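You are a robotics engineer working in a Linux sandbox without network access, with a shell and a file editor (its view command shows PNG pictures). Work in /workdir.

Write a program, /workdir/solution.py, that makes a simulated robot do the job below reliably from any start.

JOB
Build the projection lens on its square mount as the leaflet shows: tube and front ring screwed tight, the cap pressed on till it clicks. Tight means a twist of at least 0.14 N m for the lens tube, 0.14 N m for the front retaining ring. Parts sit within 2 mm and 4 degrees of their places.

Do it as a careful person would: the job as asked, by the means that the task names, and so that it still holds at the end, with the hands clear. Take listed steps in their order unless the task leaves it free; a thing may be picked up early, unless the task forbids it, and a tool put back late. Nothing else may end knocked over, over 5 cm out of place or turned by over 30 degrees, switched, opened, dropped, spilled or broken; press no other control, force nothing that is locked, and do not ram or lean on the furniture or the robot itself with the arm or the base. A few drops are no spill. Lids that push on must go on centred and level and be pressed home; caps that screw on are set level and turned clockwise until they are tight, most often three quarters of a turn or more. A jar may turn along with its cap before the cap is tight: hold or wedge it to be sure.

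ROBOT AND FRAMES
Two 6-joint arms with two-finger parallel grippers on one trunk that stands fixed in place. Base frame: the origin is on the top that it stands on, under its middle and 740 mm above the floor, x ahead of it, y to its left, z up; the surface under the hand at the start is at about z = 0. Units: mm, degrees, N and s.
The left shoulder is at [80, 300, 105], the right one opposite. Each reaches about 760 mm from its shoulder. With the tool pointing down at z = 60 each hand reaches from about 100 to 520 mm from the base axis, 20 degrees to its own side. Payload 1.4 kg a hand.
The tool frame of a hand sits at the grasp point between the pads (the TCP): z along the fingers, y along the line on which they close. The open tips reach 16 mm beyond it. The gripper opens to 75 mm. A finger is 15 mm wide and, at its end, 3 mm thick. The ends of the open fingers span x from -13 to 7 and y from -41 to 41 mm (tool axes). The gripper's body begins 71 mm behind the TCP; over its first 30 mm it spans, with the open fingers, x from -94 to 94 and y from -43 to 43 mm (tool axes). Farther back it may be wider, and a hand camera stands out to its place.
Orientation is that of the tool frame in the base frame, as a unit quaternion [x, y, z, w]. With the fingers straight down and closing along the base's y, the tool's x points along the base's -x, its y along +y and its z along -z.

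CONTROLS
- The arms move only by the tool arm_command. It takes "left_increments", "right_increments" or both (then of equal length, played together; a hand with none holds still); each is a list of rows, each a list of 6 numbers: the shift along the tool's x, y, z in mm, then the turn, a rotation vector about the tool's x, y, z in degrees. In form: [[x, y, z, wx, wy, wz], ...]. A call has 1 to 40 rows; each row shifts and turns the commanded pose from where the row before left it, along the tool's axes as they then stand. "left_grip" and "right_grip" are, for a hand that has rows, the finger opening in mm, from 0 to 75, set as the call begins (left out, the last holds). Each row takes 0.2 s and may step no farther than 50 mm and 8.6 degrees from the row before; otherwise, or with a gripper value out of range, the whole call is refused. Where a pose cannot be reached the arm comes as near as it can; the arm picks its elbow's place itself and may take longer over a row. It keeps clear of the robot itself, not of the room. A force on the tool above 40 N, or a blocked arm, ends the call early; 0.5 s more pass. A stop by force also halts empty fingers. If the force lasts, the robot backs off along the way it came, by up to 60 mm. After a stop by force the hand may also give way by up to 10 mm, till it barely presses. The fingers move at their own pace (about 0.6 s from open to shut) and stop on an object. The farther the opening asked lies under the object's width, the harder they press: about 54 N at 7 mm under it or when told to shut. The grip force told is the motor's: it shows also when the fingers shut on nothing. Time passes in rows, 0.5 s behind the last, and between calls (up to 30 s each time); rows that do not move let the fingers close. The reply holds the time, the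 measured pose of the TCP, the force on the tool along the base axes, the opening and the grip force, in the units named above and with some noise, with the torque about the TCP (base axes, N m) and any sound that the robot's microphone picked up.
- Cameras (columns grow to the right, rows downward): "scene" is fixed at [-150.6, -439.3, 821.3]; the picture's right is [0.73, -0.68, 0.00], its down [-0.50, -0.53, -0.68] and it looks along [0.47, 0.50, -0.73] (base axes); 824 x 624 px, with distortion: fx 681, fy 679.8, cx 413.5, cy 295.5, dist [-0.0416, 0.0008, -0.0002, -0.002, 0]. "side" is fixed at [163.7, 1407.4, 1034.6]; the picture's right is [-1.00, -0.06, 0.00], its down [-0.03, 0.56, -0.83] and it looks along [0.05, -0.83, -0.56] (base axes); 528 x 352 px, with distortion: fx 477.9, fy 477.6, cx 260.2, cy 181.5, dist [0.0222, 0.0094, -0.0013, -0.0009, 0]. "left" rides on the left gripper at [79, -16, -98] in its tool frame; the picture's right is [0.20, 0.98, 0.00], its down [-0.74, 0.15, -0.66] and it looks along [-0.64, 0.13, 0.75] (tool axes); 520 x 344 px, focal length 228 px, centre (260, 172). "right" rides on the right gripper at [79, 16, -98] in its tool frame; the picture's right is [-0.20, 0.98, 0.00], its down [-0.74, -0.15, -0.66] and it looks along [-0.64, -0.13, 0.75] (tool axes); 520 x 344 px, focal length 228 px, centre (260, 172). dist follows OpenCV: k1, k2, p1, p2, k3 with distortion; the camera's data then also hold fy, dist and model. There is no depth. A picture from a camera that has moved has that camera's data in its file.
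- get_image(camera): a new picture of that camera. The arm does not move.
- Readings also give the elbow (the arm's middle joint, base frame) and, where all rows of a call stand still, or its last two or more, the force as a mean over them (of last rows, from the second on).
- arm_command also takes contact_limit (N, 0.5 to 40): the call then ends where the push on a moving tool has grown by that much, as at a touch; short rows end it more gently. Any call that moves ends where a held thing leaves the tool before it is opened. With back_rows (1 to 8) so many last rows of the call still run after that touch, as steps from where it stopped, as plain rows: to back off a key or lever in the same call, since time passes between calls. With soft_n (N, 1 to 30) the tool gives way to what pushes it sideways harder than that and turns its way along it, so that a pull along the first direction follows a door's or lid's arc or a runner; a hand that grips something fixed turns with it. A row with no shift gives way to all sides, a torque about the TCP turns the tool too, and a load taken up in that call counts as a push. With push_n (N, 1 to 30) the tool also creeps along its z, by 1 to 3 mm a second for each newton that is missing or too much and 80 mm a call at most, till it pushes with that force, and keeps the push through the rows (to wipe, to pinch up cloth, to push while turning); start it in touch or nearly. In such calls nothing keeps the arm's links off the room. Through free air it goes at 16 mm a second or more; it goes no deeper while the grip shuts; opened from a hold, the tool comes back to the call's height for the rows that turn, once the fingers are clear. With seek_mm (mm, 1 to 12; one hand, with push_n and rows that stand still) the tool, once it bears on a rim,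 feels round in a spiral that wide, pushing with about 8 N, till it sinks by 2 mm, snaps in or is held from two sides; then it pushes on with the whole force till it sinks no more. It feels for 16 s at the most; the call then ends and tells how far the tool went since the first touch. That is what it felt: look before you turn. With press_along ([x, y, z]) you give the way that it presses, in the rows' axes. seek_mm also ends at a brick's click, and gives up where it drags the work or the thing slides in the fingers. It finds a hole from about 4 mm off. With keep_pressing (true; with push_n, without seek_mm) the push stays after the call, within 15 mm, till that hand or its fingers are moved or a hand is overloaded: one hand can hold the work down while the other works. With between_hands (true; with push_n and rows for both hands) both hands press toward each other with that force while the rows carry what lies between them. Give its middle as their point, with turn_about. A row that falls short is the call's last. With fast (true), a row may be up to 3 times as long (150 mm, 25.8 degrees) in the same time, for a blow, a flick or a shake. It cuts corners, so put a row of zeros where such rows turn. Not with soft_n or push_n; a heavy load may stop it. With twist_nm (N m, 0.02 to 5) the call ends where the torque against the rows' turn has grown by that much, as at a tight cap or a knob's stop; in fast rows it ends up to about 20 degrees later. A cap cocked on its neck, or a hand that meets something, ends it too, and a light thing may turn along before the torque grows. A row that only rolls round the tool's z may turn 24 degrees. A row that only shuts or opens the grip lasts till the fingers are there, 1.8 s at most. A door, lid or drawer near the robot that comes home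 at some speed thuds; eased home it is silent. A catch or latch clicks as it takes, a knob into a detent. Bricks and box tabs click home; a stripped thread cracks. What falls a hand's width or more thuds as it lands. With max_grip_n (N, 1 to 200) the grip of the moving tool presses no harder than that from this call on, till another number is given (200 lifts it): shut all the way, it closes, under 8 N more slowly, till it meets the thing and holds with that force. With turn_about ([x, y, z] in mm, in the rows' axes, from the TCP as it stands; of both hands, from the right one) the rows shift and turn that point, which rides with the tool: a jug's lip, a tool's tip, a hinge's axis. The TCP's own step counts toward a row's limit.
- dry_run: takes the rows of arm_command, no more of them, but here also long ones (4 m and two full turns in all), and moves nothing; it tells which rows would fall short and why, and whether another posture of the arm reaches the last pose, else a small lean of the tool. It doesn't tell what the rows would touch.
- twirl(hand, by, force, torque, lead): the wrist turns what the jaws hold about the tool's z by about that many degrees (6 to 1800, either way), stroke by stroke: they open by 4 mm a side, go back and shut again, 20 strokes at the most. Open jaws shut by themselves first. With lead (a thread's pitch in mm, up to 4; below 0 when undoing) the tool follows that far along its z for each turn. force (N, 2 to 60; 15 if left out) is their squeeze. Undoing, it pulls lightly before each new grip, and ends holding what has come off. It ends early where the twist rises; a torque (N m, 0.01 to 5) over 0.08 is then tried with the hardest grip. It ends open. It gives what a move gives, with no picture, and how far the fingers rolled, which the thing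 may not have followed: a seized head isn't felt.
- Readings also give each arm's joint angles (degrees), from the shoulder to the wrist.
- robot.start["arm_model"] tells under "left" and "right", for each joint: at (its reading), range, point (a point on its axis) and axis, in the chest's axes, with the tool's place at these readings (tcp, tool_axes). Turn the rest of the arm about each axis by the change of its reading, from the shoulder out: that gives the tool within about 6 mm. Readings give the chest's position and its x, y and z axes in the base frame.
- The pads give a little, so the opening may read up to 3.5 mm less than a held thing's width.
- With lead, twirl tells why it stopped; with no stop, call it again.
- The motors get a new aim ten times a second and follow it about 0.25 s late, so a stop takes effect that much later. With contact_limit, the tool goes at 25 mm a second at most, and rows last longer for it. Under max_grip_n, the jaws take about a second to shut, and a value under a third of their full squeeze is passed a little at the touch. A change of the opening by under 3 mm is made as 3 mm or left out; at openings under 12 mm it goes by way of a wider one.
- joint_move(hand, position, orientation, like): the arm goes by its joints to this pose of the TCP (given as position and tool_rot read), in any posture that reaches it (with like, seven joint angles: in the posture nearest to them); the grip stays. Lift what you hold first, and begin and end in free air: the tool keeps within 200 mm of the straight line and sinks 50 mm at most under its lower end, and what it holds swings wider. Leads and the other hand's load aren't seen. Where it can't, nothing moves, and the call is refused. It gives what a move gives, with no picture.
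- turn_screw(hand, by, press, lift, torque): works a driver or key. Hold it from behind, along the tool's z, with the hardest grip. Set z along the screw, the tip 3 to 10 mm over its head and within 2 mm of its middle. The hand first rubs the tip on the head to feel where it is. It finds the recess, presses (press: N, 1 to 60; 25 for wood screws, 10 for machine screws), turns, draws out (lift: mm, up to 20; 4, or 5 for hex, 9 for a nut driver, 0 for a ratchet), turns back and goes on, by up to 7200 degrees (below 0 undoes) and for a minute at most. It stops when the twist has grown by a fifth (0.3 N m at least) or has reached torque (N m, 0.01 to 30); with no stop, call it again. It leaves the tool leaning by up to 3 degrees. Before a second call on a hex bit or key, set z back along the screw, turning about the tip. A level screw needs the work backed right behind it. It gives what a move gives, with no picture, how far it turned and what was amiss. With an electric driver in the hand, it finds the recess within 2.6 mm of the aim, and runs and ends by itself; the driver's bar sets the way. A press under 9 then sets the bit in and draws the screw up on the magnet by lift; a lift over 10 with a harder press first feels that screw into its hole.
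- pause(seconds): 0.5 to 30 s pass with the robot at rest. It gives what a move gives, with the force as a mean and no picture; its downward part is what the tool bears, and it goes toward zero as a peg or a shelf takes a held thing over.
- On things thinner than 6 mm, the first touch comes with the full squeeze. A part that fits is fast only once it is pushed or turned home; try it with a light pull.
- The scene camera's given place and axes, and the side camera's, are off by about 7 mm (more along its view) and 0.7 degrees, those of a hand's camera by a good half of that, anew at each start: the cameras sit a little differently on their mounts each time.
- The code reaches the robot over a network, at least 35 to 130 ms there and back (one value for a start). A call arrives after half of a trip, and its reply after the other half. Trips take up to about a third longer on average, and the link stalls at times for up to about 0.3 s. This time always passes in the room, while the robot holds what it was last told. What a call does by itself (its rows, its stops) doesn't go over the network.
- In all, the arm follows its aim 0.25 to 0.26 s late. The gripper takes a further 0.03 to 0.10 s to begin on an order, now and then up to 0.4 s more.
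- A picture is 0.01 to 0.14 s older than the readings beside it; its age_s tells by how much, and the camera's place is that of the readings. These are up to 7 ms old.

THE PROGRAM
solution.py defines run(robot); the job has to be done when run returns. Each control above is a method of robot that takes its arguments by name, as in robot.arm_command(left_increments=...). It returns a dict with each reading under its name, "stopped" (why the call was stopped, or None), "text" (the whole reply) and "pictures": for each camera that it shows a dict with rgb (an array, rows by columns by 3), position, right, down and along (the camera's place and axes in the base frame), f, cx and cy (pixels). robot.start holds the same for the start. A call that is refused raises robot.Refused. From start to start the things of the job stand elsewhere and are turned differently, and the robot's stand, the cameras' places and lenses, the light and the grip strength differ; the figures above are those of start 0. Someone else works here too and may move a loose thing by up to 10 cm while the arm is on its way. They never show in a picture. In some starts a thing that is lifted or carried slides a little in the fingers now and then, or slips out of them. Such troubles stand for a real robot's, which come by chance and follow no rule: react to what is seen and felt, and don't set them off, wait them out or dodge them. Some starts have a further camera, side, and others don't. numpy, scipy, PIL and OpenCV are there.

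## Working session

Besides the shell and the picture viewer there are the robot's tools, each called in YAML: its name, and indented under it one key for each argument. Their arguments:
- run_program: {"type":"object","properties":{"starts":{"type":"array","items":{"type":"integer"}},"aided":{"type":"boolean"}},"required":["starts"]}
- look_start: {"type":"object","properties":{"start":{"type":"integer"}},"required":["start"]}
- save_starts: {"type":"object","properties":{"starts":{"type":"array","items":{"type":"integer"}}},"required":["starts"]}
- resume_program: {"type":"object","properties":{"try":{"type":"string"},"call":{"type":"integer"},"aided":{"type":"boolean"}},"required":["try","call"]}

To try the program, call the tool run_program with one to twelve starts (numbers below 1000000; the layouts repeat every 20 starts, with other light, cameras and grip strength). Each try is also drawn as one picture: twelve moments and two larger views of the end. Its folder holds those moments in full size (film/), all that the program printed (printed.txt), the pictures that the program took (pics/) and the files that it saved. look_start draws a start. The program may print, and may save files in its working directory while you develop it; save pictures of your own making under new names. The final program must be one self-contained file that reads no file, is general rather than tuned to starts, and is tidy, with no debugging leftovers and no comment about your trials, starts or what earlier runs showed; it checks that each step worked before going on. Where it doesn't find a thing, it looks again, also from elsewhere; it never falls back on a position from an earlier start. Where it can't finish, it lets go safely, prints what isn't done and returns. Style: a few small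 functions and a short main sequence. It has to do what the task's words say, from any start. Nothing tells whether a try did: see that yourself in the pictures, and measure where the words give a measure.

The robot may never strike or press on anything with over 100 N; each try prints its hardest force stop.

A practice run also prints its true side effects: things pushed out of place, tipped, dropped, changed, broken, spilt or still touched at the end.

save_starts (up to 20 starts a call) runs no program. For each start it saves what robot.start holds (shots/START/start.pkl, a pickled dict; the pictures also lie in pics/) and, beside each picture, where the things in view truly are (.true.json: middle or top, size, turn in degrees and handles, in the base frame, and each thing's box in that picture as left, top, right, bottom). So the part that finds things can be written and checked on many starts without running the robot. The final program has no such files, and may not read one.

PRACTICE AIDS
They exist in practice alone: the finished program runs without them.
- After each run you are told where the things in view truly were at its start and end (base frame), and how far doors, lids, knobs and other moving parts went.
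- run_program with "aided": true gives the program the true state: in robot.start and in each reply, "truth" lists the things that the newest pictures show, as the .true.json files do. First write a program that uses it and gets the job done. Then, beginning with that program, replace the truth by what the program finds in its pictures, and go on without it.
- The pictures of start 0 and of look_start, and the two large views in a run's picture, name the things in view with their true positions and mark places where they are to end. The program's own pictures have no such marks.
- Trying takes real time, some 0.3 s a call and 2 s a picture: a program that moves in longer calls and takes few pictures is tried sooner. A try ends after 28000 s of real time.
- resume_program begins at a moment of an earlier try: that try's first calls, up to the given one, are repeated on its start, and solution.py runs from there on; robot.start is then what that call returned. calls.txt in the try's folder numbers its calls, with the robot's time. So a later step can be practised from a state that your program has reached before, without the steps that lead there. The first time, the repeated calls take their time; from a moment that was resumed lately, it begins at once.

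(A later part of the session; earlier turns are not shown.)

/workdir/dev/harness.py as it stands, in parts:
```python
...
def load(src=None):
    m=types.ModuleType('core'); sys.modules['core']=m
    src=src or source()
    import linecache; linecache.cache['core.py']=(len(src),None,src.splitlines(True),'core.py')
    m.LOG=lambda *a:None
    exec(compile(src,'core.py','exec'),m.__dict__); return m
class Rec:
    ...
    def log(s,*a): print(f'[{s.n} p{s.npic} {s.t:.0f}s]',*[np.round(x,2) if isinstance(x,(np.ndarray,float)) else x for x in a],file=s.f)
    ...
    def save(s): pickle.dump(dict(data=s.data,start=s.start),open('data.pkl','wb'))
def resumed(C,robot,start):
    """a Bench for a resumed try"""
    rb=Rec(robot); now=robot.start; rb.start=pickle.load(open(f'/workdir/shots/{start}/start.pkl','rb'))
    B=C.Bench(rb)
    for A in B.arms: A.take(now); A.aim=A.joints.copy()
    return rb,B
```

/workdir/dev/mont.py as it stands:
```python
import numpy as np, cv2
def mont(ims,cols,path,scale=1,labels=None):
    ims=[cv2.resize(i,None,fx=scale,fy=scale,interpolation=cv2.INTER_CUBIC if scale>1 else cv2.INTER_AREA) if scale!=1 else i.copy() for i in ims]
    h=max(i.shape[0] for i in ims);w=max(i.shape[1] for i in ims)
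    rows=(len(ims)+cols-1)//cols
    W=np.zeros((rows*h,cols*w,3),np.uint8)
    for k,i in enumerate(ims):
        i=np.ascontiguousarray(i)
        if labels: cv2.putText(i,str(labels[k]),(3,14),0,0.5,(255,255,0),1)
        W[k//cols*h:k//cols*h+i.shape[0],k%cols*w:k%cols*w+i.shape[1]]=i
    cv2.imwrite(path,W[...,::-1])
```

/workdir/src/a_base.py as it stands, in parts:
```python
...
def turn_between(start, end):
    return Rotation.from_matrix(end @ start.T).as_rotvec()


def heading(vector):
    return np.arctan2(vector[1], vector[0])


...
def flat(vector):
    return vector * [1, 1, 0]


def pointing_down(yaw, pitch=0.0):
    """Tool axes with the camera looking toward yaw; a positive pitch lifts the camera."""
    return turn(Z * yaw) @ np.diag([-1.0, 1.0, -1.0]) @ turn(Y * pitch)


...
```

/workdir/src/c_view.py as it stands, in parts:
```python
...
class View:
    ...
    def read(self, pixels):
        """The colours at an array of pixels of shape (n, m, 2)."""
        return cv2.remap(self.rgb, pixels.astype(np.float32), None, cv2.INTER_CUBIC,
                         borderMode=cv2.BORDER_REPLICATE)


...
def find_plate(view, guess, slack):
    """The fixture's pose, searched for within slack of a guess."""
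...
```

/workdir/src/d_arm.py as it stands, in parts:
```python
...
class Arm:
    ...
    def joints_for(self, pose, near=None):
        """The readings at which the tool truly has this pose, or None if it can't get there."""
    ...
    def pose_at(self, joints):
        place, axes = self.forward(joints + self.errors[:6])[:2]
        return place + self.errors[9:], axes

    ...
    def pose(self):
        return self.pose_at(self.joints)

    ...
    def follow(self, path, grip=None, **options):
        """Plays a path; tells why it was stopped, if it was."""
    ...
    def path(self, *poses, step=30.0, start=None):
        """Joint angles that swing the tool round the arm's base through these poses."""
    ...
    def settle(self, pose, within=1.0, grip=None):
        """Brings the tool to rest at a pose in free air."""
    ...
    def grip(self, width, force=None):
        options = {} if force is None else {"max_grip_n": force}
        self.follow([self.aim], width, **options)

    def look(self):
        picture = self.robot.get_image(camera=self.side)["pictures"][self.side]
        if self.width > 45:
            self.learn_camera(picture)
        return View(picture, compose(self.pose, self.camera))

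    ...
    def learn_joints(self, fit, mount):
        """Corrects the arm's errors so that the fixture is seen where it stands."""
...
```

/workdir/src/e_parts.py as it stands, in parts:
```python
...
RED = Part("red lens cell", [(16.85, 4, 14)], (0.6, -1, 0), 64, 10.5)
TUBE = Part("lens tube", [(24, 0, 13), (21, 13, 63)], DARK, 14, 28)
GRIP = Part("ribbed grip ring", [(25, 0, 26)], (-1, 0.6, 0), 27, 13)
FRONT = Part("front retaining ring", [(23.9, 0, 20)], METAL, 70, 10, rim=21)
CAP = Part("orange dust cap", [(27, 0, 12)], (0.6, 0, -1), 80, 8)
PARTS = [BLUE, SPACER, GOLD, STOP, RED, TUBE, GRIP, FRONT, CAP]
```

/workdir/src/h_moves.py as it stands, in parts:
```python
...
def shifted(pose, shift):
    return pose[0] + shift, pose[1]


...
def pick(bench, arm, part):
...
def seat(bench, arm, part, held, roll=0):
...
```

```bash
cd /workdir; cat runs/013*/log.txt
```

```text
[4 p2 310s] 0.84 [-3.88 -0.6  -1.54]
[6 p3 315s] 0.82 [-0.24 -0.11 -0.01]
[7 p3 316s]   desc 11.77 [ 1.65 -0.22 16.16] [ 0.22 -0.51  0.16] [0.2 0.  1.6]
[8 p3 317s]   desc 3.69 [0.71 0.02 7.64] [ 0.19 -0.4   0.17] [ 0.1 -0.6  2.2]
[9 p3 318s]   desc -0.13 [0.83 0.13 3.9 ] [-0.15 -0.03 -0.41] [1.  0.4 2.4]
[10 p3 318s]   desc -3.13 [0.05 0.54 1.  ] [-0.   -0.11 -0.3 ] [1.3 0.7 1.5]
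[11 p3 319s]   desc -4.13 [ 0.07  0.04 -0.2 ] [-0.01 -0.11 -0.41] [0.2 1.5 2.1]
[13 p3 386s] TEXT ['fingers rolled: 103.0', 'strokes: 5']
[13 p3 386s] .01, 0.02]
left_width: 75.1
left_grasp_force: 0.1
left_joint angles: [-28.9, 0.4, 0.0, 103.1, 76.7, 89.9, -0.2]
left_elbow: [78.9, 309.9, 369.1]
right_position: [281.0, -164.0, 55.6]
right_tool_rot: [0.742, 0.67, -0.008, -0.02]
right_force: [-0.7, 1.8, 0.3]
right_mean force: [0.24, 0.62, 0.24]
right_torque: [0.01, -0.06, 0.0]
right_width: 75.1
right_grasp_force: 0.1
right_joint angles: [21.8, -4.1, 0.0, 124.8, 61.0, 88.2, 117.7]
right_elbow: [60.9, -300.3, 368.1]
chest position: [-0.1, -0.0, 105.0]
chest axes: [[1.0, 0.0, 0.0], [0.0, 1.0, 0.0], [0.0, 0.0, 1.0]]
fingers rolled: 103.0
strokes: 5
[14 p4 386s] [ 1.32 -2.52 -4.88] [  -0.58    0.66 -126.39] 75.1 (array([ 0. ,  0. , 19.5]), 0, -147.0) -90.0
[15 p4 444s] STOPPED the arm has no room for the strokes
[15 p4 444s] TEXT ['fingers rolled: 3.0', 'strokes: 3', 'stopped: the arm has no room for the strokes']
[15 p4 444s] 
[16 p5 444s] [  0.95 -10.48  -5.02] [  -2.38    1.62 -128.47] 40.1 (array([ 1. ,  0. , 19.5]), 0, -147.0) -90.0
[17 p5 471s] STOPPED the arm has no room for the strokes
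[17 p5 471s] TEXT ['fingers rolled: 3.0', 'strokes: 3', 'stopped: the arm has no room for the strokes']
[17 p5 471s] 
[18 p6 471s] [  1.06 -13.54  -4.89] [  -3.56    2.02 -129.16] 39.8 (array([ 0. ,  0. , 19.5]), 0, -145.0) -90.0
[19 p6 516s] STOPPED the grip shut on nothing
[19 p6 516s] TEXT ['fingers rolled: 0.0', 'strokes: 0', 'stopped: the grip shut on nothing']
[19 p6 516s] 
[20 p7 516s] [ -4.92 -27.    -2.79] [  -6.98    0.73 -130.46] 0.7 (array([ 0. ,  0. , 19.5]), 0, -152.0) -90.0
[21 p7 518s] STOPPED the jaws are shut, and hold nothing
[21 p7 518s] TEXT ['fingers rolled: 0.0', 'strokes: 0', 'stopped: the jaws are shut, and hold nothing']
[21 p7 518s] 
[22 p8 518s] [ -4.91 -27.    -2.89] [  -6.98    0.73 -130.46] 0.7 (array([ 0. ,  0. , 19.5]), 0, -152.0) -90.0
```

```bash
cd /workdir; cat > solution.py <<'E'
import sys; sys.path.insert(0,'/workdir/dev')
from harness import *
C=load(); globals().update({k:v for k,v in C.__dict__.items() if k[0]!='_'})
def run(robot):
    rb,B=resumed(C,robot,19); T=rb.truth; C.LOG=lambda *a:0
    rb.get_image(camera='scene')
    B.mount=mount=(flat(np.array(T['square lens mount']['centre'])),np.eye(3))
    C.TRUE=TRUE=lambda P:(np.array(T[P.name]['centre'])-mount[0]-[0,0,P.height/2],T[P.name]['tilt'],T[P.name]['yaw'])
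    A=B.arms[1]
    try:
        yaw=heading(mount[0]-A.base)
        for dy in (0,0,60,-60):
            A.settle((mount[0]+Z*85,pointing_down(yaw+dy*DEG)),2)
            f=find_plate(A.look(),mount,30 if dy==0 else 8); A.learn_joints(f,mount); rb.log(f.match,f.pose[0]-mount[0])
        P=lambda a,z=62:(mount[0]+Z*z,pointing_down(yaw+a*DEG))
        for k in range(5):
            A.go(*[P(a) for a in range(-60,91,15)],grip=70) if k else A.go(P(0,85),P(90,85))
            A.settle(P(90),1.5)
            A.grip(0,20); rb.log('grip',A.width)
            for a in range(70,-91,-20):
                A.go(P(a+10,60),P(a,58)); 
                e=A.pose; r=A.reply
                if a in(70,-10,-90) or abs(r['right_torque'][2])>.15: A.look()
                rb.log(a,e[0]-P(a)[0],turn_between(P(a)[1],e[1])/DEG,np.array(r['right_force']),np.array(r['right_torque']),A.width,TRUE(TUBE),T['square lens mount']['yaw'])
            A.follow([A.joints.copy()]);A.grip(70)
    except Exception: rb.log(traceback.format_exc())
    rb.save()
E
```

```text
(no output)
```

resume_program:
  try: "012_start19"
  call: 219
  aided: true

```text
start 19: the program ran to its end; ended at 477 s after 95 calls; force stops 0; side effects: none; picture: runs/014_start19/film.png
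truly, at the start (base frame, mm): blue lens cell middle [145.0, -182.0, 8.0], turned -10.0 degrees; spacer ring middle [265.0, -262.0, 8.0], turned -128.0 degrees; gold lens cell middle [92.0, 60.0, 9.0], turned 138.0 degrees; aperture stop middle [366.0, -131.0, 7.0], turned -108.0 degrees; red lens cell middle [338.0, -284.0, 7.0], turned 95.0 degrees; ribbed grip ring middle [233.0, 95.0, 13.0], turned 168.0 degrees; lens tube middle [293.0, -460.0, 32.0], turned -115.0 degrees; front retaining ring middle [183.0, -243.0, 10.0], turned -92.0 degrees; orange dust cap middle [394.0, -43.0, 6.0], turned 48.0 degrees; square lens mount middle [280.0, -160.0, 16.0], turned -90.0 degrees; lens leaflet middle [573.0, -158.0, 133.0], turned -95.0 degrees; sealed lens paper pack middle [610.0, 230.0, 23.0], turned -85.0 degrees; dust blower middle [615.0, -510.0, 66.0], turned -90.0 degrees; rework bin middle [610.0, 620.0, 38.0], turned -90.0 degrees
truly, at the end (base frame, mm): red lens cell middle [280.0, -160.0, 71.0], turned 119.0 degrees; ribbed grip ring middle [233.0, 95.0, 13.0], turned 168.0 degrees; lens tube middle [280.0, -160.0, 48.0], turned 137.0 degrees; front retaining ring middle [183.0, -243.0, 10.0], turned -92.0 degrees; orange dust cap middle [394.0, -43.0, 6.0], turned 48.0 degrees; square lens mount middle [280.0, -160.0, 16.0], turned -91.0 degrees; lens leaflet middle [573.0, -158.0, 133.0], turned -95.0 degrees; sealed lens paper pack middle [610.0, 230.0, 23.0], turned -85.0 degrees; rework bin middle [610.0, 620.0, 38.0], turned -90.0 degrees
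```

```bash
cd /workdir; cat runs/014*/log.txt
```

```text
[4 p2 310s] 0.84 [-3.1  -1.06 -1.66]
[6 p3 315s] 0.83 [-0.7   0.41  0.12]
[8 p4 322s] 0.79 [ 0.3  -0.21  0.17]
[10 p5 330s] 0.78 [-0.49  0.77 -0.11]
[13 p5 343s] grip 41.1
[15 p6 344s] 70 [-0.14 -0.53  0.35] [-0.14 -0.5   0.9 ] [-4.6 -2.8  0.4] [0.12 0.04 0.11] 41.1 (array([-1. ,  0. , 19.5]), 0, -66.0) -90.0
[16 p6 346s] 50 [-0.22 -0.77  0.28] [-0.17 -0.67  0.94] [-2.7 -1.1  0.8] [0.02 0.08 0.12] 41.1 (array([-1. ,  0. , 19.5]), 0, -86.0) -90.0
[17 p6 347s] 30 [-0.18 -0.78  0.21] [ 0.15 -0.82  0.89] [-3.2 -0.9  0.7] [-0.06  0.03  0.07] 41.1 (array([-1. ,  0. , 19.5]), 1, -106.0) -90.0
[18 p6 349s] 10 [-0.13 -0.27 -0.22] [ 0.2  -0.9   0.82] [-3.1  0.1  2.3] [-0.01  0.06  0.09] 41.1 (array([-1. ,  0. , 19.5]), 0, -126.0) -90.0
[20 p7 350s] -10 [ 0.65 -0.12 -0.44] [ 0.15 -0.54  0.66] [0.2 1.4 2.2] [0.01 0.02 0.1 ] 41.1 (array([ 0. ,  0. , 19.5]), 0, -146.0) -91.0
[21 p7 352s] -30 [ 1.09  0.05 -0.44] [-0.21 -0.42  0.71] [3.6 2.  3.4] [ 0.13 -0.05  0.1 ] 41.1 (array([ 0. ,  0. , 19.5]), 0, -166.0) -91.0
[22 p7 353s] -50 [ 1.34 -0.09 -0.54] [-0.07 -0.35  0.93] [2.3 2.3 3. ] [-0.11 -0.12  0.11] 41.1 (array([ 0. ,  0. , 19.5]), 0, 174.0) -91.0
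[23 p7 354s] -70 [ 1.39 -0.19 -0.22] [-0.06 -0.15  0.45] [3.4 2.7 3.4] [-0.21  0.09  0.11] 41.1 (array([ 0. ,  0. , 19.5]), 0, 153.0) -91.0
[25 p8 356s] -90 [ 1.73 -0.32 -0.36] [-0.27 -0.04  0.64] [2.5 3.2 3.5] [-0.09 -0.05  0.1 ] 41.1 (array([ 0. ,  0. , 19.5]), 0, 134.0) -91.0
[30 p8 373s] grip 41.1
[32 p9 374s] 70 [ 0.16 -0.82  0.28] [-0.2  -0.75  1.06] [-4.7 -2.   1.5] [0.14 0.1  0.11] 41.1 (array([ 0. ,  0. , 19.5]), 1, 115.0) -91.0
[33 p9 376s] 50 [-0.01 -0.88 -0.03] [-0.08 -0.6   0.94] [-3.  -1.4  1.9] [0.13 0.12 0.08] 41.1 (array([ 0. ,  0. , 19.5]), 0, 95.0) -91.0
[34 p9 377s] 30 [-0.07 -0.89 -0.33] [-0.   -0.37  1.15] [-4.1 -1.5  0.9] [-0.01  0.04  0.09] 41.1 (array([ 0. ,  0. , 18.5]), 0, 75.0) -91.0
[35 p9 378s] 10 [-0.53 -0.47 -0.46] [-0.07 -0.51  1.29] [-3.6 -1.4  0. ] [0.04 0.03 0.1 ] 41.1 (array([ 0. ,  0. , 18.5]), 0, 55.0) -91.0
[37 p10 380s] -10 [ 0.15  0.11 -0.65] [-0.34 -0.4   1.02] [0.9 0.3 2. ] [0.14 0.05 0.09] 41.1 (array([ 0. ,  0. , 18.5]), 0, 35.0) -91.0
[38 p10 381s] -30 [ 0.29  0.24 -0.97] [-0.22 -0.07  0.83] [-1.3 -1.6  2.3] [0.03 0.08 0.13] 41.1 (array([ 0. ,  0. , 18.5]), 0, 15.0) -91.0
[39 p10 383s] -50 [ 0.73  0.51 -0.98] [-0.23  0.14  1.27] [1.2 1.9 2.9] [ 0.09 -0.19  0.1 ] 41.1 (array([ 0. ,  0. , 18.5]), 0, -5.0) -91.0
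[40 p10 384s] -70 [ 0.8   0.63 -1.12] [-0.17 -0.11  1.03] [3.1 1.2 4. ] [-0.03  0.17  0.09] 41.1 (array([ 0. ,  0. , 18.5]), 0, -25.0) -91.0
[42 p11 386s] -90 [ 1.32  0.6  -1.16] [-0.16 -0.1   0.64] [4.5 2.1 3.1] [-0.09  0.12  0.1 ] 41.1 (array([ 0. ,  0. , 18.5]), 0, -46.0) -91.0
[47 p11 402s] grip 41.1
[49 p12 404s] 70 [-0.05 -0.22  0.48] [-0.1  -0.83  0.89] [-2.1 -1.2  3.7] [0.01 0.19 0.13] 41.1 (array([-1. ,  0. , 18.5]), 1, -64.0) -91.0
[50 p12 405s] 50 [ 0.17 -0.37  0.29] [ 0.07 -0.77  0.94] [-1.7  0.7  3.5] [0.04 0.15 0.13] 41.1 (array([ 0. ,  0. , 18.5]), 1, -84.0) -91.0
[51 p12 407s] 30 [ 0.11 -0.28  0.2 ] [ 0.09 -0.73  0.79] [-3.7 -0.9  1. ] [-0.03  0.05  0.12] 41.1 (array([ 0. ,  0. , 18.5]), 1, -105.0) -91.0
[52 p12 408s] 10 [ 0.16 -0.07 -0.23] [ 0.16 -0.79  0.92] [-3.7 -1.3  1.2] [-0.03  0.03  0.14] 41.1 (array([ 0. ,  0. , 18.5]), 0, -125.0) -91.0
[54 p13 410s] -10 [ 0.45 -0.01 -0.32] [ 0.19 -0.76  0.65] [-2.   0.6  1.5] [-0.05  0.05  0.04] 41.1 (array([ 0. ,  0. , 18.5]), 0, -145.0) -91.0
[55 p13 411s] -30 [ 1.19  0.25 -0.46] [-0.33 -0.19  0.83] [1.9 1.3 2.8] [ 0.14 -0.1   0.09] 41.1 (array([ 0. ,  0. , 17.5]), 0, -164.0) -91.0
[56 p13 413s] -50 [ 1.13  0.21 -0.76] [-0.15 -0.11  0.82] [1.7 2.5 4.7] [-0.17  0.04  0.13] 41.1 (array([ 0. ,  0. , 17.5]), 0, 176.0) -91.0
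[57 p13 414s] -70 [ 1.2   0.12 -0.5 ] [-0.03 -0.41  0.56] [5.5 2.1 4.7] [-0.15  0.19  0.1 ] 41.1 (array([ 0. ,  0. , 17.5]), 0, 155.0) -91.0
[59 p14 415s] -90 [ 1.63  0.08 -0.76] [-0.17 -0.09  0.89] [3.7 1.1 2. ] [0.07 0.1  0.09] 41.1 (array([ 0. ,  0. , 17.5]), 0, 136.0) -91.0
[64 p14 432s] grip 41.1
[66 p15 434s] 70 [-0.24 -0.92  0.11] [ 0.   -1.06  0.89] [-2.9 -1.4  1.9] [-0.06  0.14  0.11] 41.1 (array([-1. ,  0. , 17.5]), 1, 117.0) -91.0
[67 p15 435s] 50 [-0.21 -0.97 -0.22] [-0.09 -0.6   1.26] [-4.3 -2.3  2.8] [-0.01  0.08  0.1 ] 41.1 (array([ 0. ,  0. , 17.5]), 1, 97.0) -91.0
[68 p15 437s] 30 [-0.38 -0.68 -0.51] [ 0.03 -0.63  0.89] [-3.  -1.8  1. ] [-0.05  0.07  0.12] 41.1 (array([ 0. ,  0. , 17.5]), 0, 77.0) -91.0
[69 p15 438s] 10 [-0.42 -0.68 -0.75] [ 0.12 -0.68  0.82] [-3.  -1.4  0.8] [0.06 0.06 0.13] 41.1 (array([ 0. ,  0. , 17.5]), 0, 57.0) -91.0
[71 p16 440s] -10 [-0.24 -0.41 -0.63] [-0.08 -0.58  1.01] [-4.6 -2.1  0.7] [ 0.01 -0.11  0.1 ] 41.1 (array([ 0. ,  0. , 17.5]), 0, 37.0) -91.0
[72 p16 441s] -30 [-0.01  0.14 -0.96] [-0.22 -0.19  0.83] [2.2 0.  4.3] [ 0.16 -0.04  0.1 ] 41.1 (array([ 0. ,  0. , 17.5]), 0, 16.0) -91.0
[73 p16 442s] -50 [ 0.33  0.4  -1.07] [-0.02 -0.01  1.04] [3.9 3.1 3.6] [-0.18  0.14  0.1 ] 41.1 (array([ 0. ,  0. , 17.5]), 0, -3.0) -91.0
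[74 p16 444s] -70 [ 0.49  0.83 -1.11] [ 0.01 -0.3   0.77] [3.3 2.5 5.5] [-0.13  0.18  0.09] 41.1 (array([ 0. ,  0. , 17.5]), 0, -24.0) -91.0
[76 p17 445s] -90 [ 1.02  0.8  -0.94] [-0.12 -0.25  0.79] [-0.4  0.5 -0.3] [-0.01  0.06  0.09] 41.1 (array([ 0. ,  0. , 17.5]), 0, -44.0) -91.0
[81 p17 462s] grip 41.1
[83 p18 464s] 70 [ 0.06 -0.02 -0.81] [ 0.3  -0.86  1.05] [-3.6 -1.4  0.8] [-0.05  0.07  0.1 ] 41.1 (array([ 0. ,  0. , 17.5]), 1, -62.0) -91.0
[84 p18 465s] 50 [-0.13  0.04 -0.88] [ 0.3  -1.03  0.93] [-1.8 -1.3  0.6] [0.06 0.1  0.11] 41.1 (array([ 0. ,  0. , 16.5]), 1, -83.0) -91.0
[85 p18 466s] 30 [ 0.22  0.12 -1.3 ] [ 0.49 -0.74  1.04] [-3.5 -2.1  0.8] [0.12 0.04 0.11] 41.1 (array([ 0. ,  0. , 16.5]), 0, -103.0) -91.0
[86 p18 468s] 10 [ 0.47  0.12 -1.66] [ 0.48 -0.66  0.67] [-3.8  0.9 -0.4] [-0.12 -0.04  0.11] 41.1 (array([ 0. ,  0. , 16.5]), 0, -123.0) -91.0
[88 p19 469s] -10 [ 0.96 -0.22 -1.44] [ 0.28 -0.63  0.66] [-1.8  1.4  0.5] [-0.08 -0.01  0.12] 41.1 (array([ 0. ,  0. , 16.5]), 0, -143.0) -91.0
[89 p19 471s] -30 [ 1.29  0.14 -1.78] [ 0.   -0.07  0.83] [1.6 3.  1.3] [-0.11 -0.01  0.12] 41.1 (array([ 0. ,  0. , 16.5]), 0, -163.0) -91.0
[90 p19 472s] -50 [ 1.34  0.01 -1.75] [ 0.06 -0.25  0.68] [4.6 3.6 2.8] [-0.1   0.18  0.11] 41.1 (array([ 0. ,  0. , 16.5]), 0, 177.0) -91.0
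[91 p19 474s] -70 [ 1.61 -0.07 -1.93] [-0.18 -0.11  0.92] [4.7 1.4 2.3] [0.04 0.09 0.09] 41.1 (array([ 0. ,  0. , 16.5]), 0, 157.0) -91.0
[93 p20 475s] -90 [ 1.74 -0.31 -1.96] [-0.27 -0.04  0.54] [3.2 2.  2.2] [-0.04  0.11  0.08] 41.1 (array([ 0. ,  0. , 16.5]), 0, 137.0) -91.0
```

```bash
cd /workdir; tail -3 runs/014*/calls.txt; sed -i 's/for k in range(5):/for k in range(4):/; s/for a in range(70,-91,-20):/for a in range(80,-91,-10):/; s/A.go(P(a+10,60),P(a,58)); /A.go(P(a,58))/' solution.py
python - <<'E'
p='/workdir/solution.py'; s=open(p).read()
s=s.replace("                rb.log(a,","                if abs(r['right_torque'][2])>.15 or a in(70,-10,-90): rb.log(a,")
s=s.replace("            A.follow([A.joints.copy()]);A.grip(70)","                if abs(turn_between(P(a)[1],e[1])[2])>40*DEG: return\n            A.follow([A.joints.copy()]);A.grip(70)")
open(p,'w').write(s)
E
```

```text
312 475.1 s get_image
313 475.9 s arm_command
314 476.9 s arm_command
```

```bash
cd /workdir; python - <<'E'
p='/workdir/solution.py'; s=open(p).read()
s=s.replace("        for dy in (0,0,60,-60):","        A.go((A.pose[0]+Z*35,A.pose[1]))\n        for dy in (0,0,60,-60):")
s=s.replace("A.settle((mount[0]+Z*85,pointing_down(yaw+dy*DEG)),2)","A.settle((mount[0]+Z*100,pointing_down(yaw+dy*DEG)),2)").replace("A.go(P(0,85),P(90,85))","A.go(P(0,100),P(90,100))")
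open(p,'w').write(s)
E
```

```text
(no output)
```

resume_program:
  try: "014_start19"
  call: 314
  aided: true

```text
start 19: the program ran to its end; ended at 578 s after 69 calls; force stops 0; side effects: ls tube is still touched; picture: runs/015_start19/film.png
truly, at the start (base frame, mm): blue lens cell middle [145.0, -182.0, 8.0], turned -10.0 degrees; spacer ring middle [265.0, -262.0, 8.0], turned -128.0 degrees; gold lens cell middle [92.0, 60.0, 9.0], turned 138.0 degrees; aperture stop middle [366.0, -131.0, 7.0], turned -108.0 degrees; red lens cell middle [338.0, -284.0, 7.0], turned 95.0 degrees; ribbed grip ring middle [233.0, 95.0, 13.0], turned 168.0 degrees; lens tube middle [293.0, -460.0, 32.0], turned -115.0 degrees; front retaining ring middle [183.0, -243.0, 10.0], turned -92.0 degrees; orange dust cap middle [394.0, -43.0, 6.0], turned 48.0 degrees; square lens mount middle [280.0, -160.0, 16.0], turned -90.0 degrees; lens leaflet middle [573.0, -158.0, 133.0], turned -95.0 degrees; sealed lens paper pack middle [610.0, 230.0, 23.0], turned -85.0 degrees; dust blower middle [615.0, -510.0, 66.0], turned -90.0 degrees; rework bin middle [610.0, 620.0, 38.0], turned -90.0 degrees
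truly, at the end (base frame, mm): red lens cell middle [277.0, -159.0, 72.0], turned 119.0 degrees; ribbed grip ring middle [233.0, 95.0, 13.0], turned 168.0 degrees; lens tube middle [278.0, -160.0, 48.0], turned -47.0 degrees; front retaining ring middle [183.0, -243.0, 10.0], turned -92.0 degrees; orange dust cap middle [394.0, -43.0, 6.0], turned 48.0 degrees; square lens mount middle [280.0, -160.0, 16.0], turned -90.0 degrees; lens leaflet middle [573.0, -158.0, 133.0], turned -95.0 degrees; sealed lens paper pack middle [610.0, 230.0, 23.0], turned -85.0 degrees; rework bin middle [610.0, 620.0, 38.0], turned -90.0 degrees
```

```bash
cd /workdir; cat runs/015*/log.txt
```

```text
[4 p2 486s] 0.83 [-4.08 -0.68 -1.88]
[6 p3 491s] 0.83 [ 0.06 -0.44  0.06]
[8 p4 497s] 0.79 [ 0.53 -0.05 -0.02]
[10 p5 506s] 0.78 [0.46 0.71 0.29]
[14 p5 524s] grip 41.1
[17 p6 526s] 70 [ 0.07  0.36 -0.02] [ 0.24 -0.76  0.88] [-3.4 -3.2  0.5] [0.01 0.17 0.14] 41.1 (array([ 0. ,  0. , 16.5]), 1, 118.0) -91.0
[26 p7 534s] -10 [ 1.16  0.52 -0.8 ] [-0.   -0.78  0.86] [-0.2  1.1  0.8] [ 0.08 -0.03  0.1 ] 41.1 (array([ 0. ,  0. , 15.5]), 0, 37.0) -91.0
[34 p8 541s] -80 [ 1.79 -0.05 -1.31] [-0.26 -0.03  1.39] [3.7 0.6 2.9] [0.04 0.01 0.21] 41.1 (array([ 0. ,  0. , 15.5]), 0, -32.0) -91.0
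[36 p9 542s] -90 [ 1.81 -0.09 -1.43] [-0.31 -0.11  1.8 ] [3.8 0.3 2.9] [0.02 0.13 0.34] 41.1 (array([ 0. ,  0. , 15.5]), 0, -42.0) -91.0
[41 p9 559s] grip 41.5
[43 p10 560s] 80 [ 0.64 -0.43 -0.15] [ 0.03 -0.5   2.28] [-2.  -2.9  1.1] [-0.03  0.23  0.28] 41.5 (array([ 0. ,  0. , 15.5]), 0, -49.0) -91.0
[45 p11 561s] 70 [-0.07  2.24 -0.3 ] [ 0.13 -0.68  2.83] [-3.5 -4.   0.8] [-0.03  0.04  0.34] 41.5 (array([ 0. ,  0. , 15.5]), 0, -49.0) -91.0
[47 p12 562s] 60 [ 0.3  -0.32 -0.48] [ 0.09 -0.47  2.92] [-2.9 -1.9 -0.3] [-0.01  0.07  0.43] 41.1 (array([ 0. ,  0. , 15.5]), 0, -49.0) -91.0
[49 p13 564s] 50 [ 0.4  -0.16 -0.67] [ 0.09 -0.41  2.63] [-2.  -0.4  0.1] [-0.07 -0.04  0.33] 41.5 (array([ 0. ,  0. , 15.5]), 0, -49.0) -91.0
[51 p14 565s] 40 [-0.03 -0.4  -0.74] [-0.02 -0.57  2.44] [-4.8 -3.8 -0.3] [0.1 0.  0.3] 41.1 (array([ 0. ,  0. , 15.5]), 0, -49.0) -91.0
[53 p15 566s] 30 [-0.75 -2.27 -1.03] [-0.16 -0.3   3.04] [-3.4 -1.4  0.6] [-0.06  0.07  0.4 ] 41.8 (array([ 0. ,  0. , 15.5]), 0, -49.0) -91.0
[55 p16 567s] 20 [ 0.83  0.38 -0.98] [ 0.44 -0.57  2.05] [-3.2 -2.5 -1. ] [0.06 0.18 0.21] 41.1 (array([ 0. ,  0. , 15.5]), 0, -49.0) -91.0
[57 p17 568s] 10 [ 0.75 -0.14 -1.22] [ 0.48 -0.63  3.12] [-3.5 -0.9 -1.1] [0.04 0.05 0.42] 41.5 (array([ 0. ,  0. , 15.5]), 0, -49.0) -91.0
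[59 p18 569s] 0 [ 0.82  0.23 -1.36] [ 0.34 -0.88  2.06] [-2.2 -1.4  0. ] [0.06 0.08 0.25] 41.5 (array([ 0. ,  0. , 15.5]), 0, -49.0) -91.0
[61 p19 570s] -10 [ 2.6   0.98 -1.24] [ 0.39 -1.15  3.33] [0.9 0.9 0.4] [0.1  0.09 0.4 ] 41.5 (array([ 0. ,  0. , 15.5]), 0, -49.0) -91.0
[63 p20 572s] -20 [ 4.35  1.41 -1.54] [ 0.29 -1.35  2.75] [2.3 3.  1.6] [-0.22 -0.05  0.3 ] 41.5 (array([ 0. ,  0. , 15.5]), 0, -49.0) -91.0
[65 p21 573s] -30 [ 6.41  0.88 -1.79] [ 0.04 -1.64  2.74] [2.3 1.1 2.5] [0.08 0.06 0.37] 41.1 (array([ 0. ,  0. , 15.5]), 0, -49.0) -91.0
[67 p22 574s] -40 [10.36 -0.12 -1.41] [-0.04 -2.25  1.62] [5.8 1.4 3.6] [0.04 0.02 0.25] 40.1 (array([ 0. ,  0. , 15.5]), 0, -49.0) -91.0
[69 p22 578s] STOPPED stopped in row 2 (right hand): the held thing left the tool; the commanded pose is now the measured one
[69 p22 578s] TEXT ['stopped in row 2 (right hand): the held thing left the tool; the commanded pose is now the measured one']
[69 p22 578s] Traceback (most recent call last):
  File "solution.py", line 22, in run
    A.go(P(a,58))
    ~~~~^^^^^^^^^
  File "core.py", line 343, in go
    raise Trouble(f"the {self.side} arm was stopped: {stopped}")
core.Trouble: the right arm was stopped: stopped in row 2 (right hand): the held thing left the tool; the commanded pose is now the measured one
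```

```bash
cd /workdir; cat > solution.py <<'E'
import sys; sys.path.insert(0,'/workdir/dev')
from harness import *
C=load(); globals().update({k:v for k,v in C.__dict__.items() if k[0]!='_'})
def run(robot):
    rb,B=resumed(C,robot,19); T=rb.truth; C.LOG=lambda *a:0
    rb.get_image(camera='scene')
    B.mount=mount=(flat(np.array(T['square lens mount']['centre'])),np.eye(3))
    C.TRUE=TRUE=lambda P:(np.array(T[P.name]['centre'])-mount[0]-[0,0,P.height/2],T[P.name]['tilt'],T[P.name]['yaw'])
    A=B.arms[1]
    try:
        yaw=heading(mount[0]-A.base)
        A.go((A.pose[0]+Z*35,A.pose[1]))
        for dy in (0,0,60,-60):
            A.settle((mount[0]+Z*100,pointing_down(yaw+dy*DEG)),2)
            f=find_plate(A.look(),mount,30 if dy==0 else 8); A.learn_joints(f,mount); rb.log(f.match,f.pose[0]-mount[0])
        P=lambda a,z=62:(mount[0]+Z*z,pointing_down(yaw+a*DEG))
        A.go(P(0,100),P(90,100))
        A.settle(P(90),1.5)
        A.grip(0,40); rb.log('grip',A.width,A.reply['right_grasp_force'])
        def rep(a):
            e=A.pose; r=A.reply; A.look()
            rb.log(a,e[0]-P(a)[0],turn_between(P(a)[1],e[1])/DEG,np.array(r['right_force']),np.array(r['right_torque']),A.width,TRUE(TUBE),T['square lens mount']['yaw'])
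        path=[A.joints_for(P(a,60)) for a in range(85,-91,-5)]
        rb.log(A.follow(path,twist_nm=0.2)); rep(-90)
        A.follow([A.joints.copy()]);A.grip(70)
        A.go(*[P(a) for a in range(-60,91,15)])
        A.settle(P(90),1.5); A.grip(0,40)
        rb.log(A.follow(path,twist_nm=0.2)); rep(90)
        A.follow([A.joints.copy()]);A.grip(70)
        A.settle(P(90),1.5); A.grip(0,200)
        for a in range(86,0,-4):
            A.go(P(a)); rep(a)
    except Exception: rb.log(traceback.format_exc())
    rb.save()
E
```

```text
(no output)
```

resume_program:
  try: "014_start19"
  call: 314
  aided: true

```text
start 19: the program ran to its end; ended at 585 s after 60 calls; force stops 0; side effects: ls tube is still touched; picture: runs/016_start19/film.png
truly, at the start (base frame, mm): blue lens cell middle [145.0, -182.0, 8.0], turned -10.0 degrees; spacer ring middle [265.0, -262.0, 8.0], turned -128.0 degrees; gold lens cell middle [92.0, 60.0, 9.0], turned 138.0 degrees; aperture stop middle [366.0, -131.0, 7.0], turned -108.0 degrees; red lens cell middle [338.0, -284.0, 7.0], turned 95.0 degrees; ribbed grip ring middle [233.0, 95.0, 13.0], turned 168.0 degrees; lens tube middle [293.0, -460.0, 32.0], turned -115.0 degrees; front retaining ring middle [183.0, -243.0, 10.0], turned -92.0 degrees; orange dust cap middle [394.0, -43.0, 6.0], turned 48.0 degrees; square lens mount middle [280.0, -160.0, 16.0], turned -90.0 degrees; lens leaflet middle [573.0, -158.0, 133.0], turned -95.0 degrees; sealed lens paper pack middle [610.0, 230.0, 23.0], turned -85.0 degrees; dust blower middle [615.0, -510.0, 66.0], turned -90.0 degrees; rework bin middle [610.0, 620.0, 38.0], turned -90.0 degrees
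truly, at the end (base frame, mm): red lens cell middle [280.0, -163.0, 72.0], turned 119.0 degrees; ribbed grip ring middle [233.0, 95.0, 13.0], turned 168.0 degrees; lens tube middle [280.0, -161.0, 48.0], turned -44.0 degrees; front retaining ring middle [183.0, -243.0, 10.0], turned -92.0 degrees; orange dust cap middle [394.0, -43.0, 6.0], turned 48.0 degrees; square lens mount middle [280.0, -160.0, 16.0], turned -90.0 degrees; lens leaflet middle [573.0, -158.0, 133.0], turned -95.0 degrees; sealed lens paper pack middle [610.0, 230.0, 23.0], turned -85.0 degrees; rework bin middle [610.0, 620.0, 38.0], turned -90.0 degrees
```

```bash
cd /workdir; cat runs/016*/log.txt
```

```text
[4 p2 486s] 0.83 [-3.95 -0.52 -2.06]
[6 p3 491s] 0.83 [-0.34 -0.51  0.17]
[8 p4 497s] 0.8 [ 0.72 -0.17  0.18]
[10 p5 506s] 0.78 [0.42 0.68 0.15]
[14 p5 523s] grip 40.8 35.5
[15 p5 533s] None
[16 p6 533s] -90 [ 1.51 -0.09 -0.49] [-0.22 -0.15  1.98] [3.3 2.4 1.7] [-0.2   0.15  0.27] 40.8 (array([ 0. ,  0. , 15.5]), 0, -41.0) -91.0
[23 p6 555s] STOPPED stopped in row 3 (right hand): the torque grew by the amount asked; the commanded pose is now the measured one
[23 p6 555s] TEXT ['stopped in row 3 (right hand): the torque grew by the amount asked; the commanded pose is now the measured one']
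[23 p6 555s] stopped in row 3 (right hand): the torque grew by the amount asked; the commanded pose is now the measured one
[24 p7 555s] 90 [ 0.27  0.49 -0.58] [ 0.08 -0.13 -4.19] [2.7 1.7 0.4] [-0.11 -0.04 -0.15] 41.1 (array([ 0. ,  0. , 15.5]), 0, -45.0) -89.0
[31 p8 570s] 86 [ 0.67 -0.1  -0.25] [ 0.15 -0.19  1.36] [-1.1 -1.6  0.4] [-0.04  0.06  0.19] 40.8 (array([ 0. ,  0. , 15.5]), 0, -48.0) -91.0
[33 p9 571s] 82 [ 0.47 -0.02  0.02] [ 0.06 -0.14  4.12] [-2.2 -3.9  0.4] [ 0.12 -0.01  0.63] 40.8 (array([ 0. ,  0. , 15.5]), 0, -49.0) -91.0
[35 p10 572s] 78 [ 0.48  0.36 -0.01] [-0.01 -0.08  6.22] [-2.4 -3.8 -0.3] [-0.03  0.11  0.92] 40.8 (array([ 0. ,  0. , 15.5]), 0, -49.0) -91.0
[37 p11 573s] 74 [0.39 1.3  0.21] [-0.14  0.05  5.99] [ 0.4 -0.2 -0.6] [-0.01  0.17  0.93] 41.1 (array([ 0. ,  0. , 15.5]), 0, -49.0) -91.0
[39 p12 574s] 70 [-0.21  2.62 -0.17] [ 0.02 -0.03  5.31] [-1.2 -0.9 -0.6] [-0.05  0.22  0.73] 41.1 (array([ 0. ,  0. , 15.5]), 0, -49.0) -91.0
[41 p13 574s] 66 [0.12 1.69 0.05] [ 0.16 -0.11  4.02] [-4.  -2.3  0.4] [-0.09  0.12  0.51] 41.1 (array([ 0. ,  0. , 15.5]), 0, -49.0) -91.0
[43 p14 576s] 62 [0.33 1.61 0.2 ] [ 0.13 -0.21  4.11] [0.3 0.6 0.6] [0.02 0.09 0.66] 40.5 (array([ 0. ,  0. , 15.5]), 0, -49.0) -91.0
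[45 p15 576s] 58 [0.32 2.46 0.34] [ 0.15 -0.06  5.93] [-1.1  1.   0.3] [-0.15 -0.02  0.82] 40.5 (array([ 0. ,  0. , 15.5]), 0, -49.0) -91.0
[47 p16 577s] 54 [0.11 3.22 0.09] [0.1  0.02 7.57] [-3.1 -1.1 -0.5] [-0.17  0.19  1.05] 40.5 (array([ 0. ,  0. , 15.5]), 0, -49.0) -91.0
[49 p17 578s] 50 [0.5  4.01 0.23] [ 0.54 -0.1   7.04] [-3.4 -1.9 -0.7] [-0.11  0.27  0.9 ] 41.1 (array([ 0. ,  0. , 15.5]), 0, -49.0) -91.0
[51 p18 579s] 46 [1.25 6.48 0.23] [ 0.76 -0.32  4.54] [-1.5  1.1 -0.5] [-0.13  0.28  0.49] 40.5 (array([ 0. ,  0. , 15.5]), 0, -49.0) -91.0
[53 p19 580s] 42 [1.82 7.51 0.31] [ 1.07 -0.72  4.96] [-1.6  0.7  0.6] [-0.06  0.25  0.66] 40.5 (array([ 0. ,  0. , 15.5]), 0, -49.0) -91.0
[55 p20 581s] 38 [2.3  8.09 0.92] [ 1.7  -0.46  5.62] [ 0.8  2.6 -0.1] [-0.08  0.24  0.72] 40.5 (array([ 0. ,  0. , 15.5]), 0, -49.0) -91.0
[57 p21 582s] 34 [ 4.43 10.04  1.57] [ 2.05 -1.17  2.1 ] [-1.9  1.2  0.4] [-0.01  0.07  0.2 ] 38.1 (array([ 0. , -1. , 16.5]), 1, -47.0) -91.0
[59 p22 583s] 30 [ 4.91 10.17  1.64] [ 2.15 -1.44  3.05] [-2.   0.5  0.2] [0.07 0.1  0.35] 38.1 (array([ 0. , -1. , 16.5]), 2, -49.0) -91.0
[60 p22 585s] STOPPED stopped in row 1 (right hand): the held thing left the tool; the commanded pose is now the measured one
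[60 p22 585s] TEXT ['stopped in row 1 (right hand): the held thing left the tool; the commanded pose is now the measured one']
[60 p22 585s] Traceback (most recent call last):
  File "solution.py", line 32, in run
    A.go(P(a)); rep(a)
    ~~~~^^^^^^
  File "core.py", line 343, in go
    raise Trouble(f"the {self.side} arm was stopped: {stopped}")
core.Trouble: the right arm was stopped: stopped in row 1 (right hand): the held thing left the tool; the commanded pose is now the measured one
```

```bash
cd /workdir; sed -i 's/DARK, 14, 28/DARK, 15.5, 28/; s/(-1, 0.6, 0), 27, 13/(-1, 0.6, 0), 28.5, 13/; s/METAL, 70, 10/METAL, 72, 10/' src/e_parts.py; cat > solution.py <<'E'
import sys; sys.path.insert(0,'/workdir/dev')
from harness import *
C=load(); globals().update({k:v for k,v in C.__dict__.items() if k[0]!='_'})
def run(robot):
    rb,B=resumed(C,robot,19); T=rb.truth; C.LOG=lambda *a: a[0]!='  desc' and rb.log(*a)
    rb.get_image(camera='scene')
    B.mount=mount=(flat(np.array(T['square lens mount']['centre'])),np.eye(3))
    C.TRUE=TRUE=lambda P:(np.array(T[P.name]['centre'])-mount[0]-[0,0,P.height/2],T[P.name]['tilt'],T[P.name]['yaw'])
    A=B.arms[1]
    try:
        yaw=heading(mount[0]-A.base)
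        A.grip(75)
        A.go((A.pose[0]+Z*45,A.pose[1]))
        for dy in (0,0,60,-60):
            A.settle((mount[0]+Z*110,pointing_down(yaw+dy*DEG)),2)
            f=find_plate(A.look(),mount,30 if dy==0 else 8); A.learn_joints(f,mount); rb.log(f.match,f.pose[0]-mount[0])
        B.top=np.array([0,0,78.5])
        for P in PARTS[6:8]:
            rb.get_image(camera='scene')
            B.places={Q:(flat(np.array(T[Q.name]['centre'])),np.eye(3)) for Q in PARTS[PARTS.index(P):]}
            held=pick(B,A,P); seat(B,A,P,held)
        z=TRUE(FRONT)[0][2]+22
        P=lambda a,d=0:(mount[0]+Z*(z-d),pointing_down(yaw+a*DEG))
        A.go(P(0,-30),P(90,-30))
        for k in range(12):
            A.settle(P(90),1.5); A.grip(0,35)
            st=A.follow([A.joints_for(P(a,2)) for a in range(85,-91,-5)],twist_nm=0.25)
            e=A.pose; r=A.reply; A.look()
            rb.log(e[0]-P(0)[0],turn_between(P(0)[1],e[1])/DEG,np.array(r['right_force']),np.array(r['right_torque']),A.width,TRUE(FRONT),TRUE(TUBE),TRUE(GRIP))
            z=e[0][2]
            A.follow([A.joints.copy()]);A.grip(70)
            if st: break
            A.go(*[P(a) for a in range(-60,91,15)])
        A.go((A.pose[0]+Z*35,A.pose[1]))
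        B.top[2]=TRUE(FRONT)[0][2]+20; CAP.seat=B.top[2]-6
        held=pick(B,A,CAP); seat(B,A,CAP,held)
    except Exception: rb.log(traceback.format_exc())
    rb.save()
E
```

```text
(no output)
```

resume_program:
  try: "016_start19"
  call: 347
  aided: true

```text
start 19: the program ran to its end; ended at 661 s after 54 calls; force stops 0; side effects: ls tube is still touched; ls grip is still touched; picture: runs/017_start19/film.png
truly, at the start (base frame, mm): blue lens cell middle [145.0, -182.0, 8.0], turned -10.0 degrees; spacer ring middle [265.0, -262.0, 8.0], turned -128.0 degrees; gold lens cell middle [92.0, 60.0, 9.0], turned 138.0 degrees; aperture stop middle [366.0, -131.0, 7.0], turned -108.0 degrees; red lens cell middle [338.0, -284.0, 7.0], turned 95.0 degrees; ribbed grip ring middle [233.0, 95.0, 13.0], turned 168.0 degrees; lens tube middle [293.0, -460.0, 32.0], turned -115.0 degrees; front retaining ring middle [183.0, -243.0, 10.0], turned -92.0 degrees; orange dust cap middle [394.0, -43.0, 6.0], turned 48.0 degrees; square lens mount middle [280.0, -160.0, 16.0], turned -90.0 degrees; lens leaflet middle [573.0, -158.0, 133.0], turned -95.0 degrees; sealed lens paper pack middle [610.0, 230.0, 23.0], turned -85.0 degrees; dust blower middle [615.0, -510.0, 66.0], turned -90.0 degrees; rework bin middle [610.0, 620.0, 38.0], turned -90.0 degrees
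truly, at the end (base frame, mm): red lens cell middle [280.0, -160.0, 71.0], turned 118.0 degrees; ribbed grip ring middle [279.0, -160.0, 92.0], turned 133.0 degrees; lens tube middle [280.0, -160.0, 47.0], turned -48.0 degrees; front retaining ring middle [183.0, -243.0, 10.0], turned -92.0 degrees; orange dust cap middle [394.0, -43.0, 6.0], turned 48.0 degrees; square lens mount middle [280.0, -160.0, 16.0], turned -91.0 degrees; lens leaflet middle [573.0, -158.0, 133.0], turned -95.0 degrees; sealed lens paper pack middle [610.0, 230.0, 23.0], turned -85.0 degrees; rework bin middle [610.0, 620.0, 38.0], turned -90.0 degrees
```

```bash
cd /workdir; cat runs/017*/log.txt
```

```text
[5 p2 580s] 0.82 [-4.   -0.56 -2.11]
[7 p3 586s] 0.84 [-0.11 -0.36  0.12]
[9 p4 592s] 0.8 [0.72 0.16 0.33]
[11 p5 600s] 0.78 [ 0.14  0.4  -0.1 ]
[16 p7 611s] pick ribbed grip ring 0.92 [-5.34 -1.49  5.48]
[25 p8 628s]   held 27.5 0.11 [-2.22 -0.   20.96] [-3.75  0.17 21.74] [ 0.03  0.4  -0.  ]
[30 p10 642s]   held 27.5 0.11 [-3.75  0.17 21.74] [-4.63  0.23 22.46] [0.   0.29 0.  ]
[30 p10 642s]   plate 0.83 [-0.46  0.2   0.19] [0.04 0.05 0.13]
[30 p10 642s]   seen [ 0.72  1.45 87.81] TRUE (array([ 0.,  1., 87.]), 1, 134.0)
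[53 p10 661s] Traceback (most recent call last):
  File "solution.py", line 21, in run
    held=pick(B,A,P); seat(B,A,P,held)
                      ~~~~^^^^^^^^^^^^
  File "core.py", line 628, in seat
    height = arm.descend(goal, press=7, free=4.5)
  File "core.py", line 378, in descend
    self.follow([self.joints.copy()])
    ~~~~~~~~~~~^^^^^^^^^^^^^^^^^^^^^^
  File "core.py", line 312, in follow
    self.take(self.robot.arm_command(**options))
              ~~~~~~~~~~~~~~~~~~~~~~^^^^^^^^^^^
  File "/workdir/dev/harness.py", line 20, in call
    r=fn(**a); s.n+=1; s.t=r.get('t',s.t)
    return self._answer()
           ~~~~~~~~~~~~^^
Refused: row 1 steps farther than a row can; nothing moved
```

```bash
cd /workdir; ls runs/017_start19/pics | grep png; python - <<'E'
import sys,glob,cv2; sys.path.insert(0,'dev')
from mont import mont
fs=sorted(glob.glob('runs/017_start19/pics/*right.png'))[-4:]
mont([cv2.imread(f)[60:300,120:400,::-1] for f in fs],4,'/tmp/m.png',1.6)
E
```

```text
395_right.png
396_scene.png
400_right.png
402_right.png
404_right.png
406_right.png
407_scene.png
411_right.png
420_right.png
424_right.png
426_right.png
```

View /tmp/m.png

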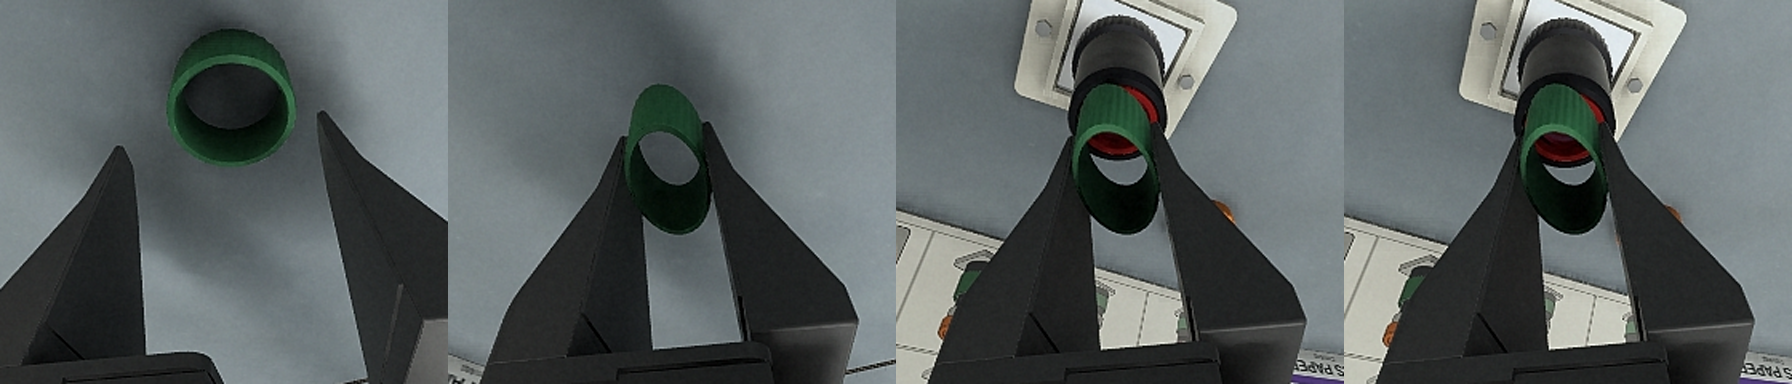

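```bash
cd /workdir; sed -n 407,421p runs/017_start19/calls.txt; cat > solution.py <<'E'
import sys; sys.path.insert(0,'/workdir/dev')
from harness import *
C=load(); globals().update({k:v for k,v in C.__dict__.items() if k[0]!='_'})
def run(robot):
    rb,B=resumed(C,robot,19); T=rb.truth; C.LOG=lambda *a: a[0]!='  desc' and rb.log(*a)
    A=B.arms[1]
    try:
        for f in (1,2,3,4,6,8):
            A.grip(0,f); A.follow([A.aim]*5); A.look(); rb.log(f,A.width,A.reply['right_grasp_force'],T[GRIP.name]['centre'])
            A.grip(60)
        for w in (51,48,45,42):
            A.grip(w,20); A.follow([A.aim]*5); A.look(); rb.log('w',w,A.width,A.reply['right_grasp_force'])
        for f in (1,2):
            A.grip(60); A.grip(0,f); p=A.pose_at(A.aim); A.go(shifted(p,Z*15)); A.look(); rb.log('lift',f,A.width,T[GRIP.name]['centre']); A.go(p)
    except Exception: rb.log(traceback.format_exc())
    rb.save()
E
```

```text
(no output)
```

resume_program:
  try: "017_start19"
  call: 417
  aided: true

```text
refused: call: 1 to 400 in that try
```

```bash
cd /workdir; cat runs/018*/log.txt
```

```text
cat: 'runs/018*/log.txt': No such file or directory
```

```bash
cd /workdir; sed -n 345,376p runs/017_start19/calls.txt | tr '\n' ';'
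```

```text
345 569.9 s get_image;346 570.7 s arm_command;347 570.8 s get_image;348 570.9 s get_image;349 572.0 s arm_command;350 573.1 s arm_command;351 580.4 s arm_command;352 580.5 s get_image;353 585.5 s arm_command;354 585.6 s get_image;355 592.2 s arm_command;356 592.3 s get_image;357 600.5 s arm_command;358 600.6 s get_image;359 600.7 s get_image;360 600.8 s dry_run;361 605.7 s arm_command;362 610.7 s arm_command;363 610.8 s get_image;364 615.8 s arm_command;365 620.8 s arm_command;366 621.6 s arm_command;367 622.4 s arm_command;368 623.2 s arm_command;369 624.0 s arm_command;370 627.2 s arm_command;371 628.2 s arm_command;372 628.3 s get_image;373 631.9 s arm_command;374 636.9 s arm_command;375 637.0 s get_image;376 642.0 s arm_command;
```

resume_program:
  try: "017_start19"
  call: 369
  aided: true

```text
start 19: the program ran to its end; ended at 675 s after 46 calls; force stops 0; side effects: ls grip is still touched; picture: runs/018_start19/film.png
truly, at the start (base frame, mm): blue lens cell middle [145.0, -182.0, 8.0], turned -10.0 degrees; spacer ring middle [265.0, -262.0, 8.0], turned -128.0 degrees; gold lens cell middle [92.0, 60.0, 9.0], turned 138.0 degrees; aperture stop middle [366.0, -131.0, 7.0], turned -108.0 degrees; red lens cell middle [338.0, -284.0, 7.0], turned 95.0 degrees; ribbed grip ring middle [233.0, 95.0, 13.0], turned 168.0 degrees; lens tube middle [293.0, -460.0, 32.0], turned -115.0 degrees; front retaining ring middle [183.0, -243.0, 10.0], turned -92.0 degrees; orange dust cap middle [394.0, -43.0, 6.0], turned 48.0 degrees; square lens mount middle [280.0, -160.0, 16.0], turned -90.0 degrees; lens leaflet middle [573.0, -158.0, 133.0], turned -95.0 degrees; sealed lens paper pack middle [610.0, 230.0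, 23.0], turned -85.0 degrees; dust blower middle [615.0, -510.0, 66.0], turned -90.0 degrees; rework bin middle [610.0, 620.0, 38.0], turned -90.0 degrees
truly, at the end (base frame, mm): ribbed grip ring middle [233.0, 98.0, 16.0], turned 167.0 degrees; front retaining ring middle [183.0, -243.0, 10.0], turned -92.0 degrees; orange dust cap middle [394.0, -43.0, 6.0], turned 48.0 degrees; square lens mount middle [280.0, -160.0, 16.0], turned -91.0 degrees; sealed lens paper pack middle [610.0, 230.0, 23.0], turned -85.0 degrees; lens leaflet middle [573.0, -158.0, 133.0], turned -95.0 degrees; rework bin middle [610.0, 620.0, 38.0], turned -90.0 degrees
```

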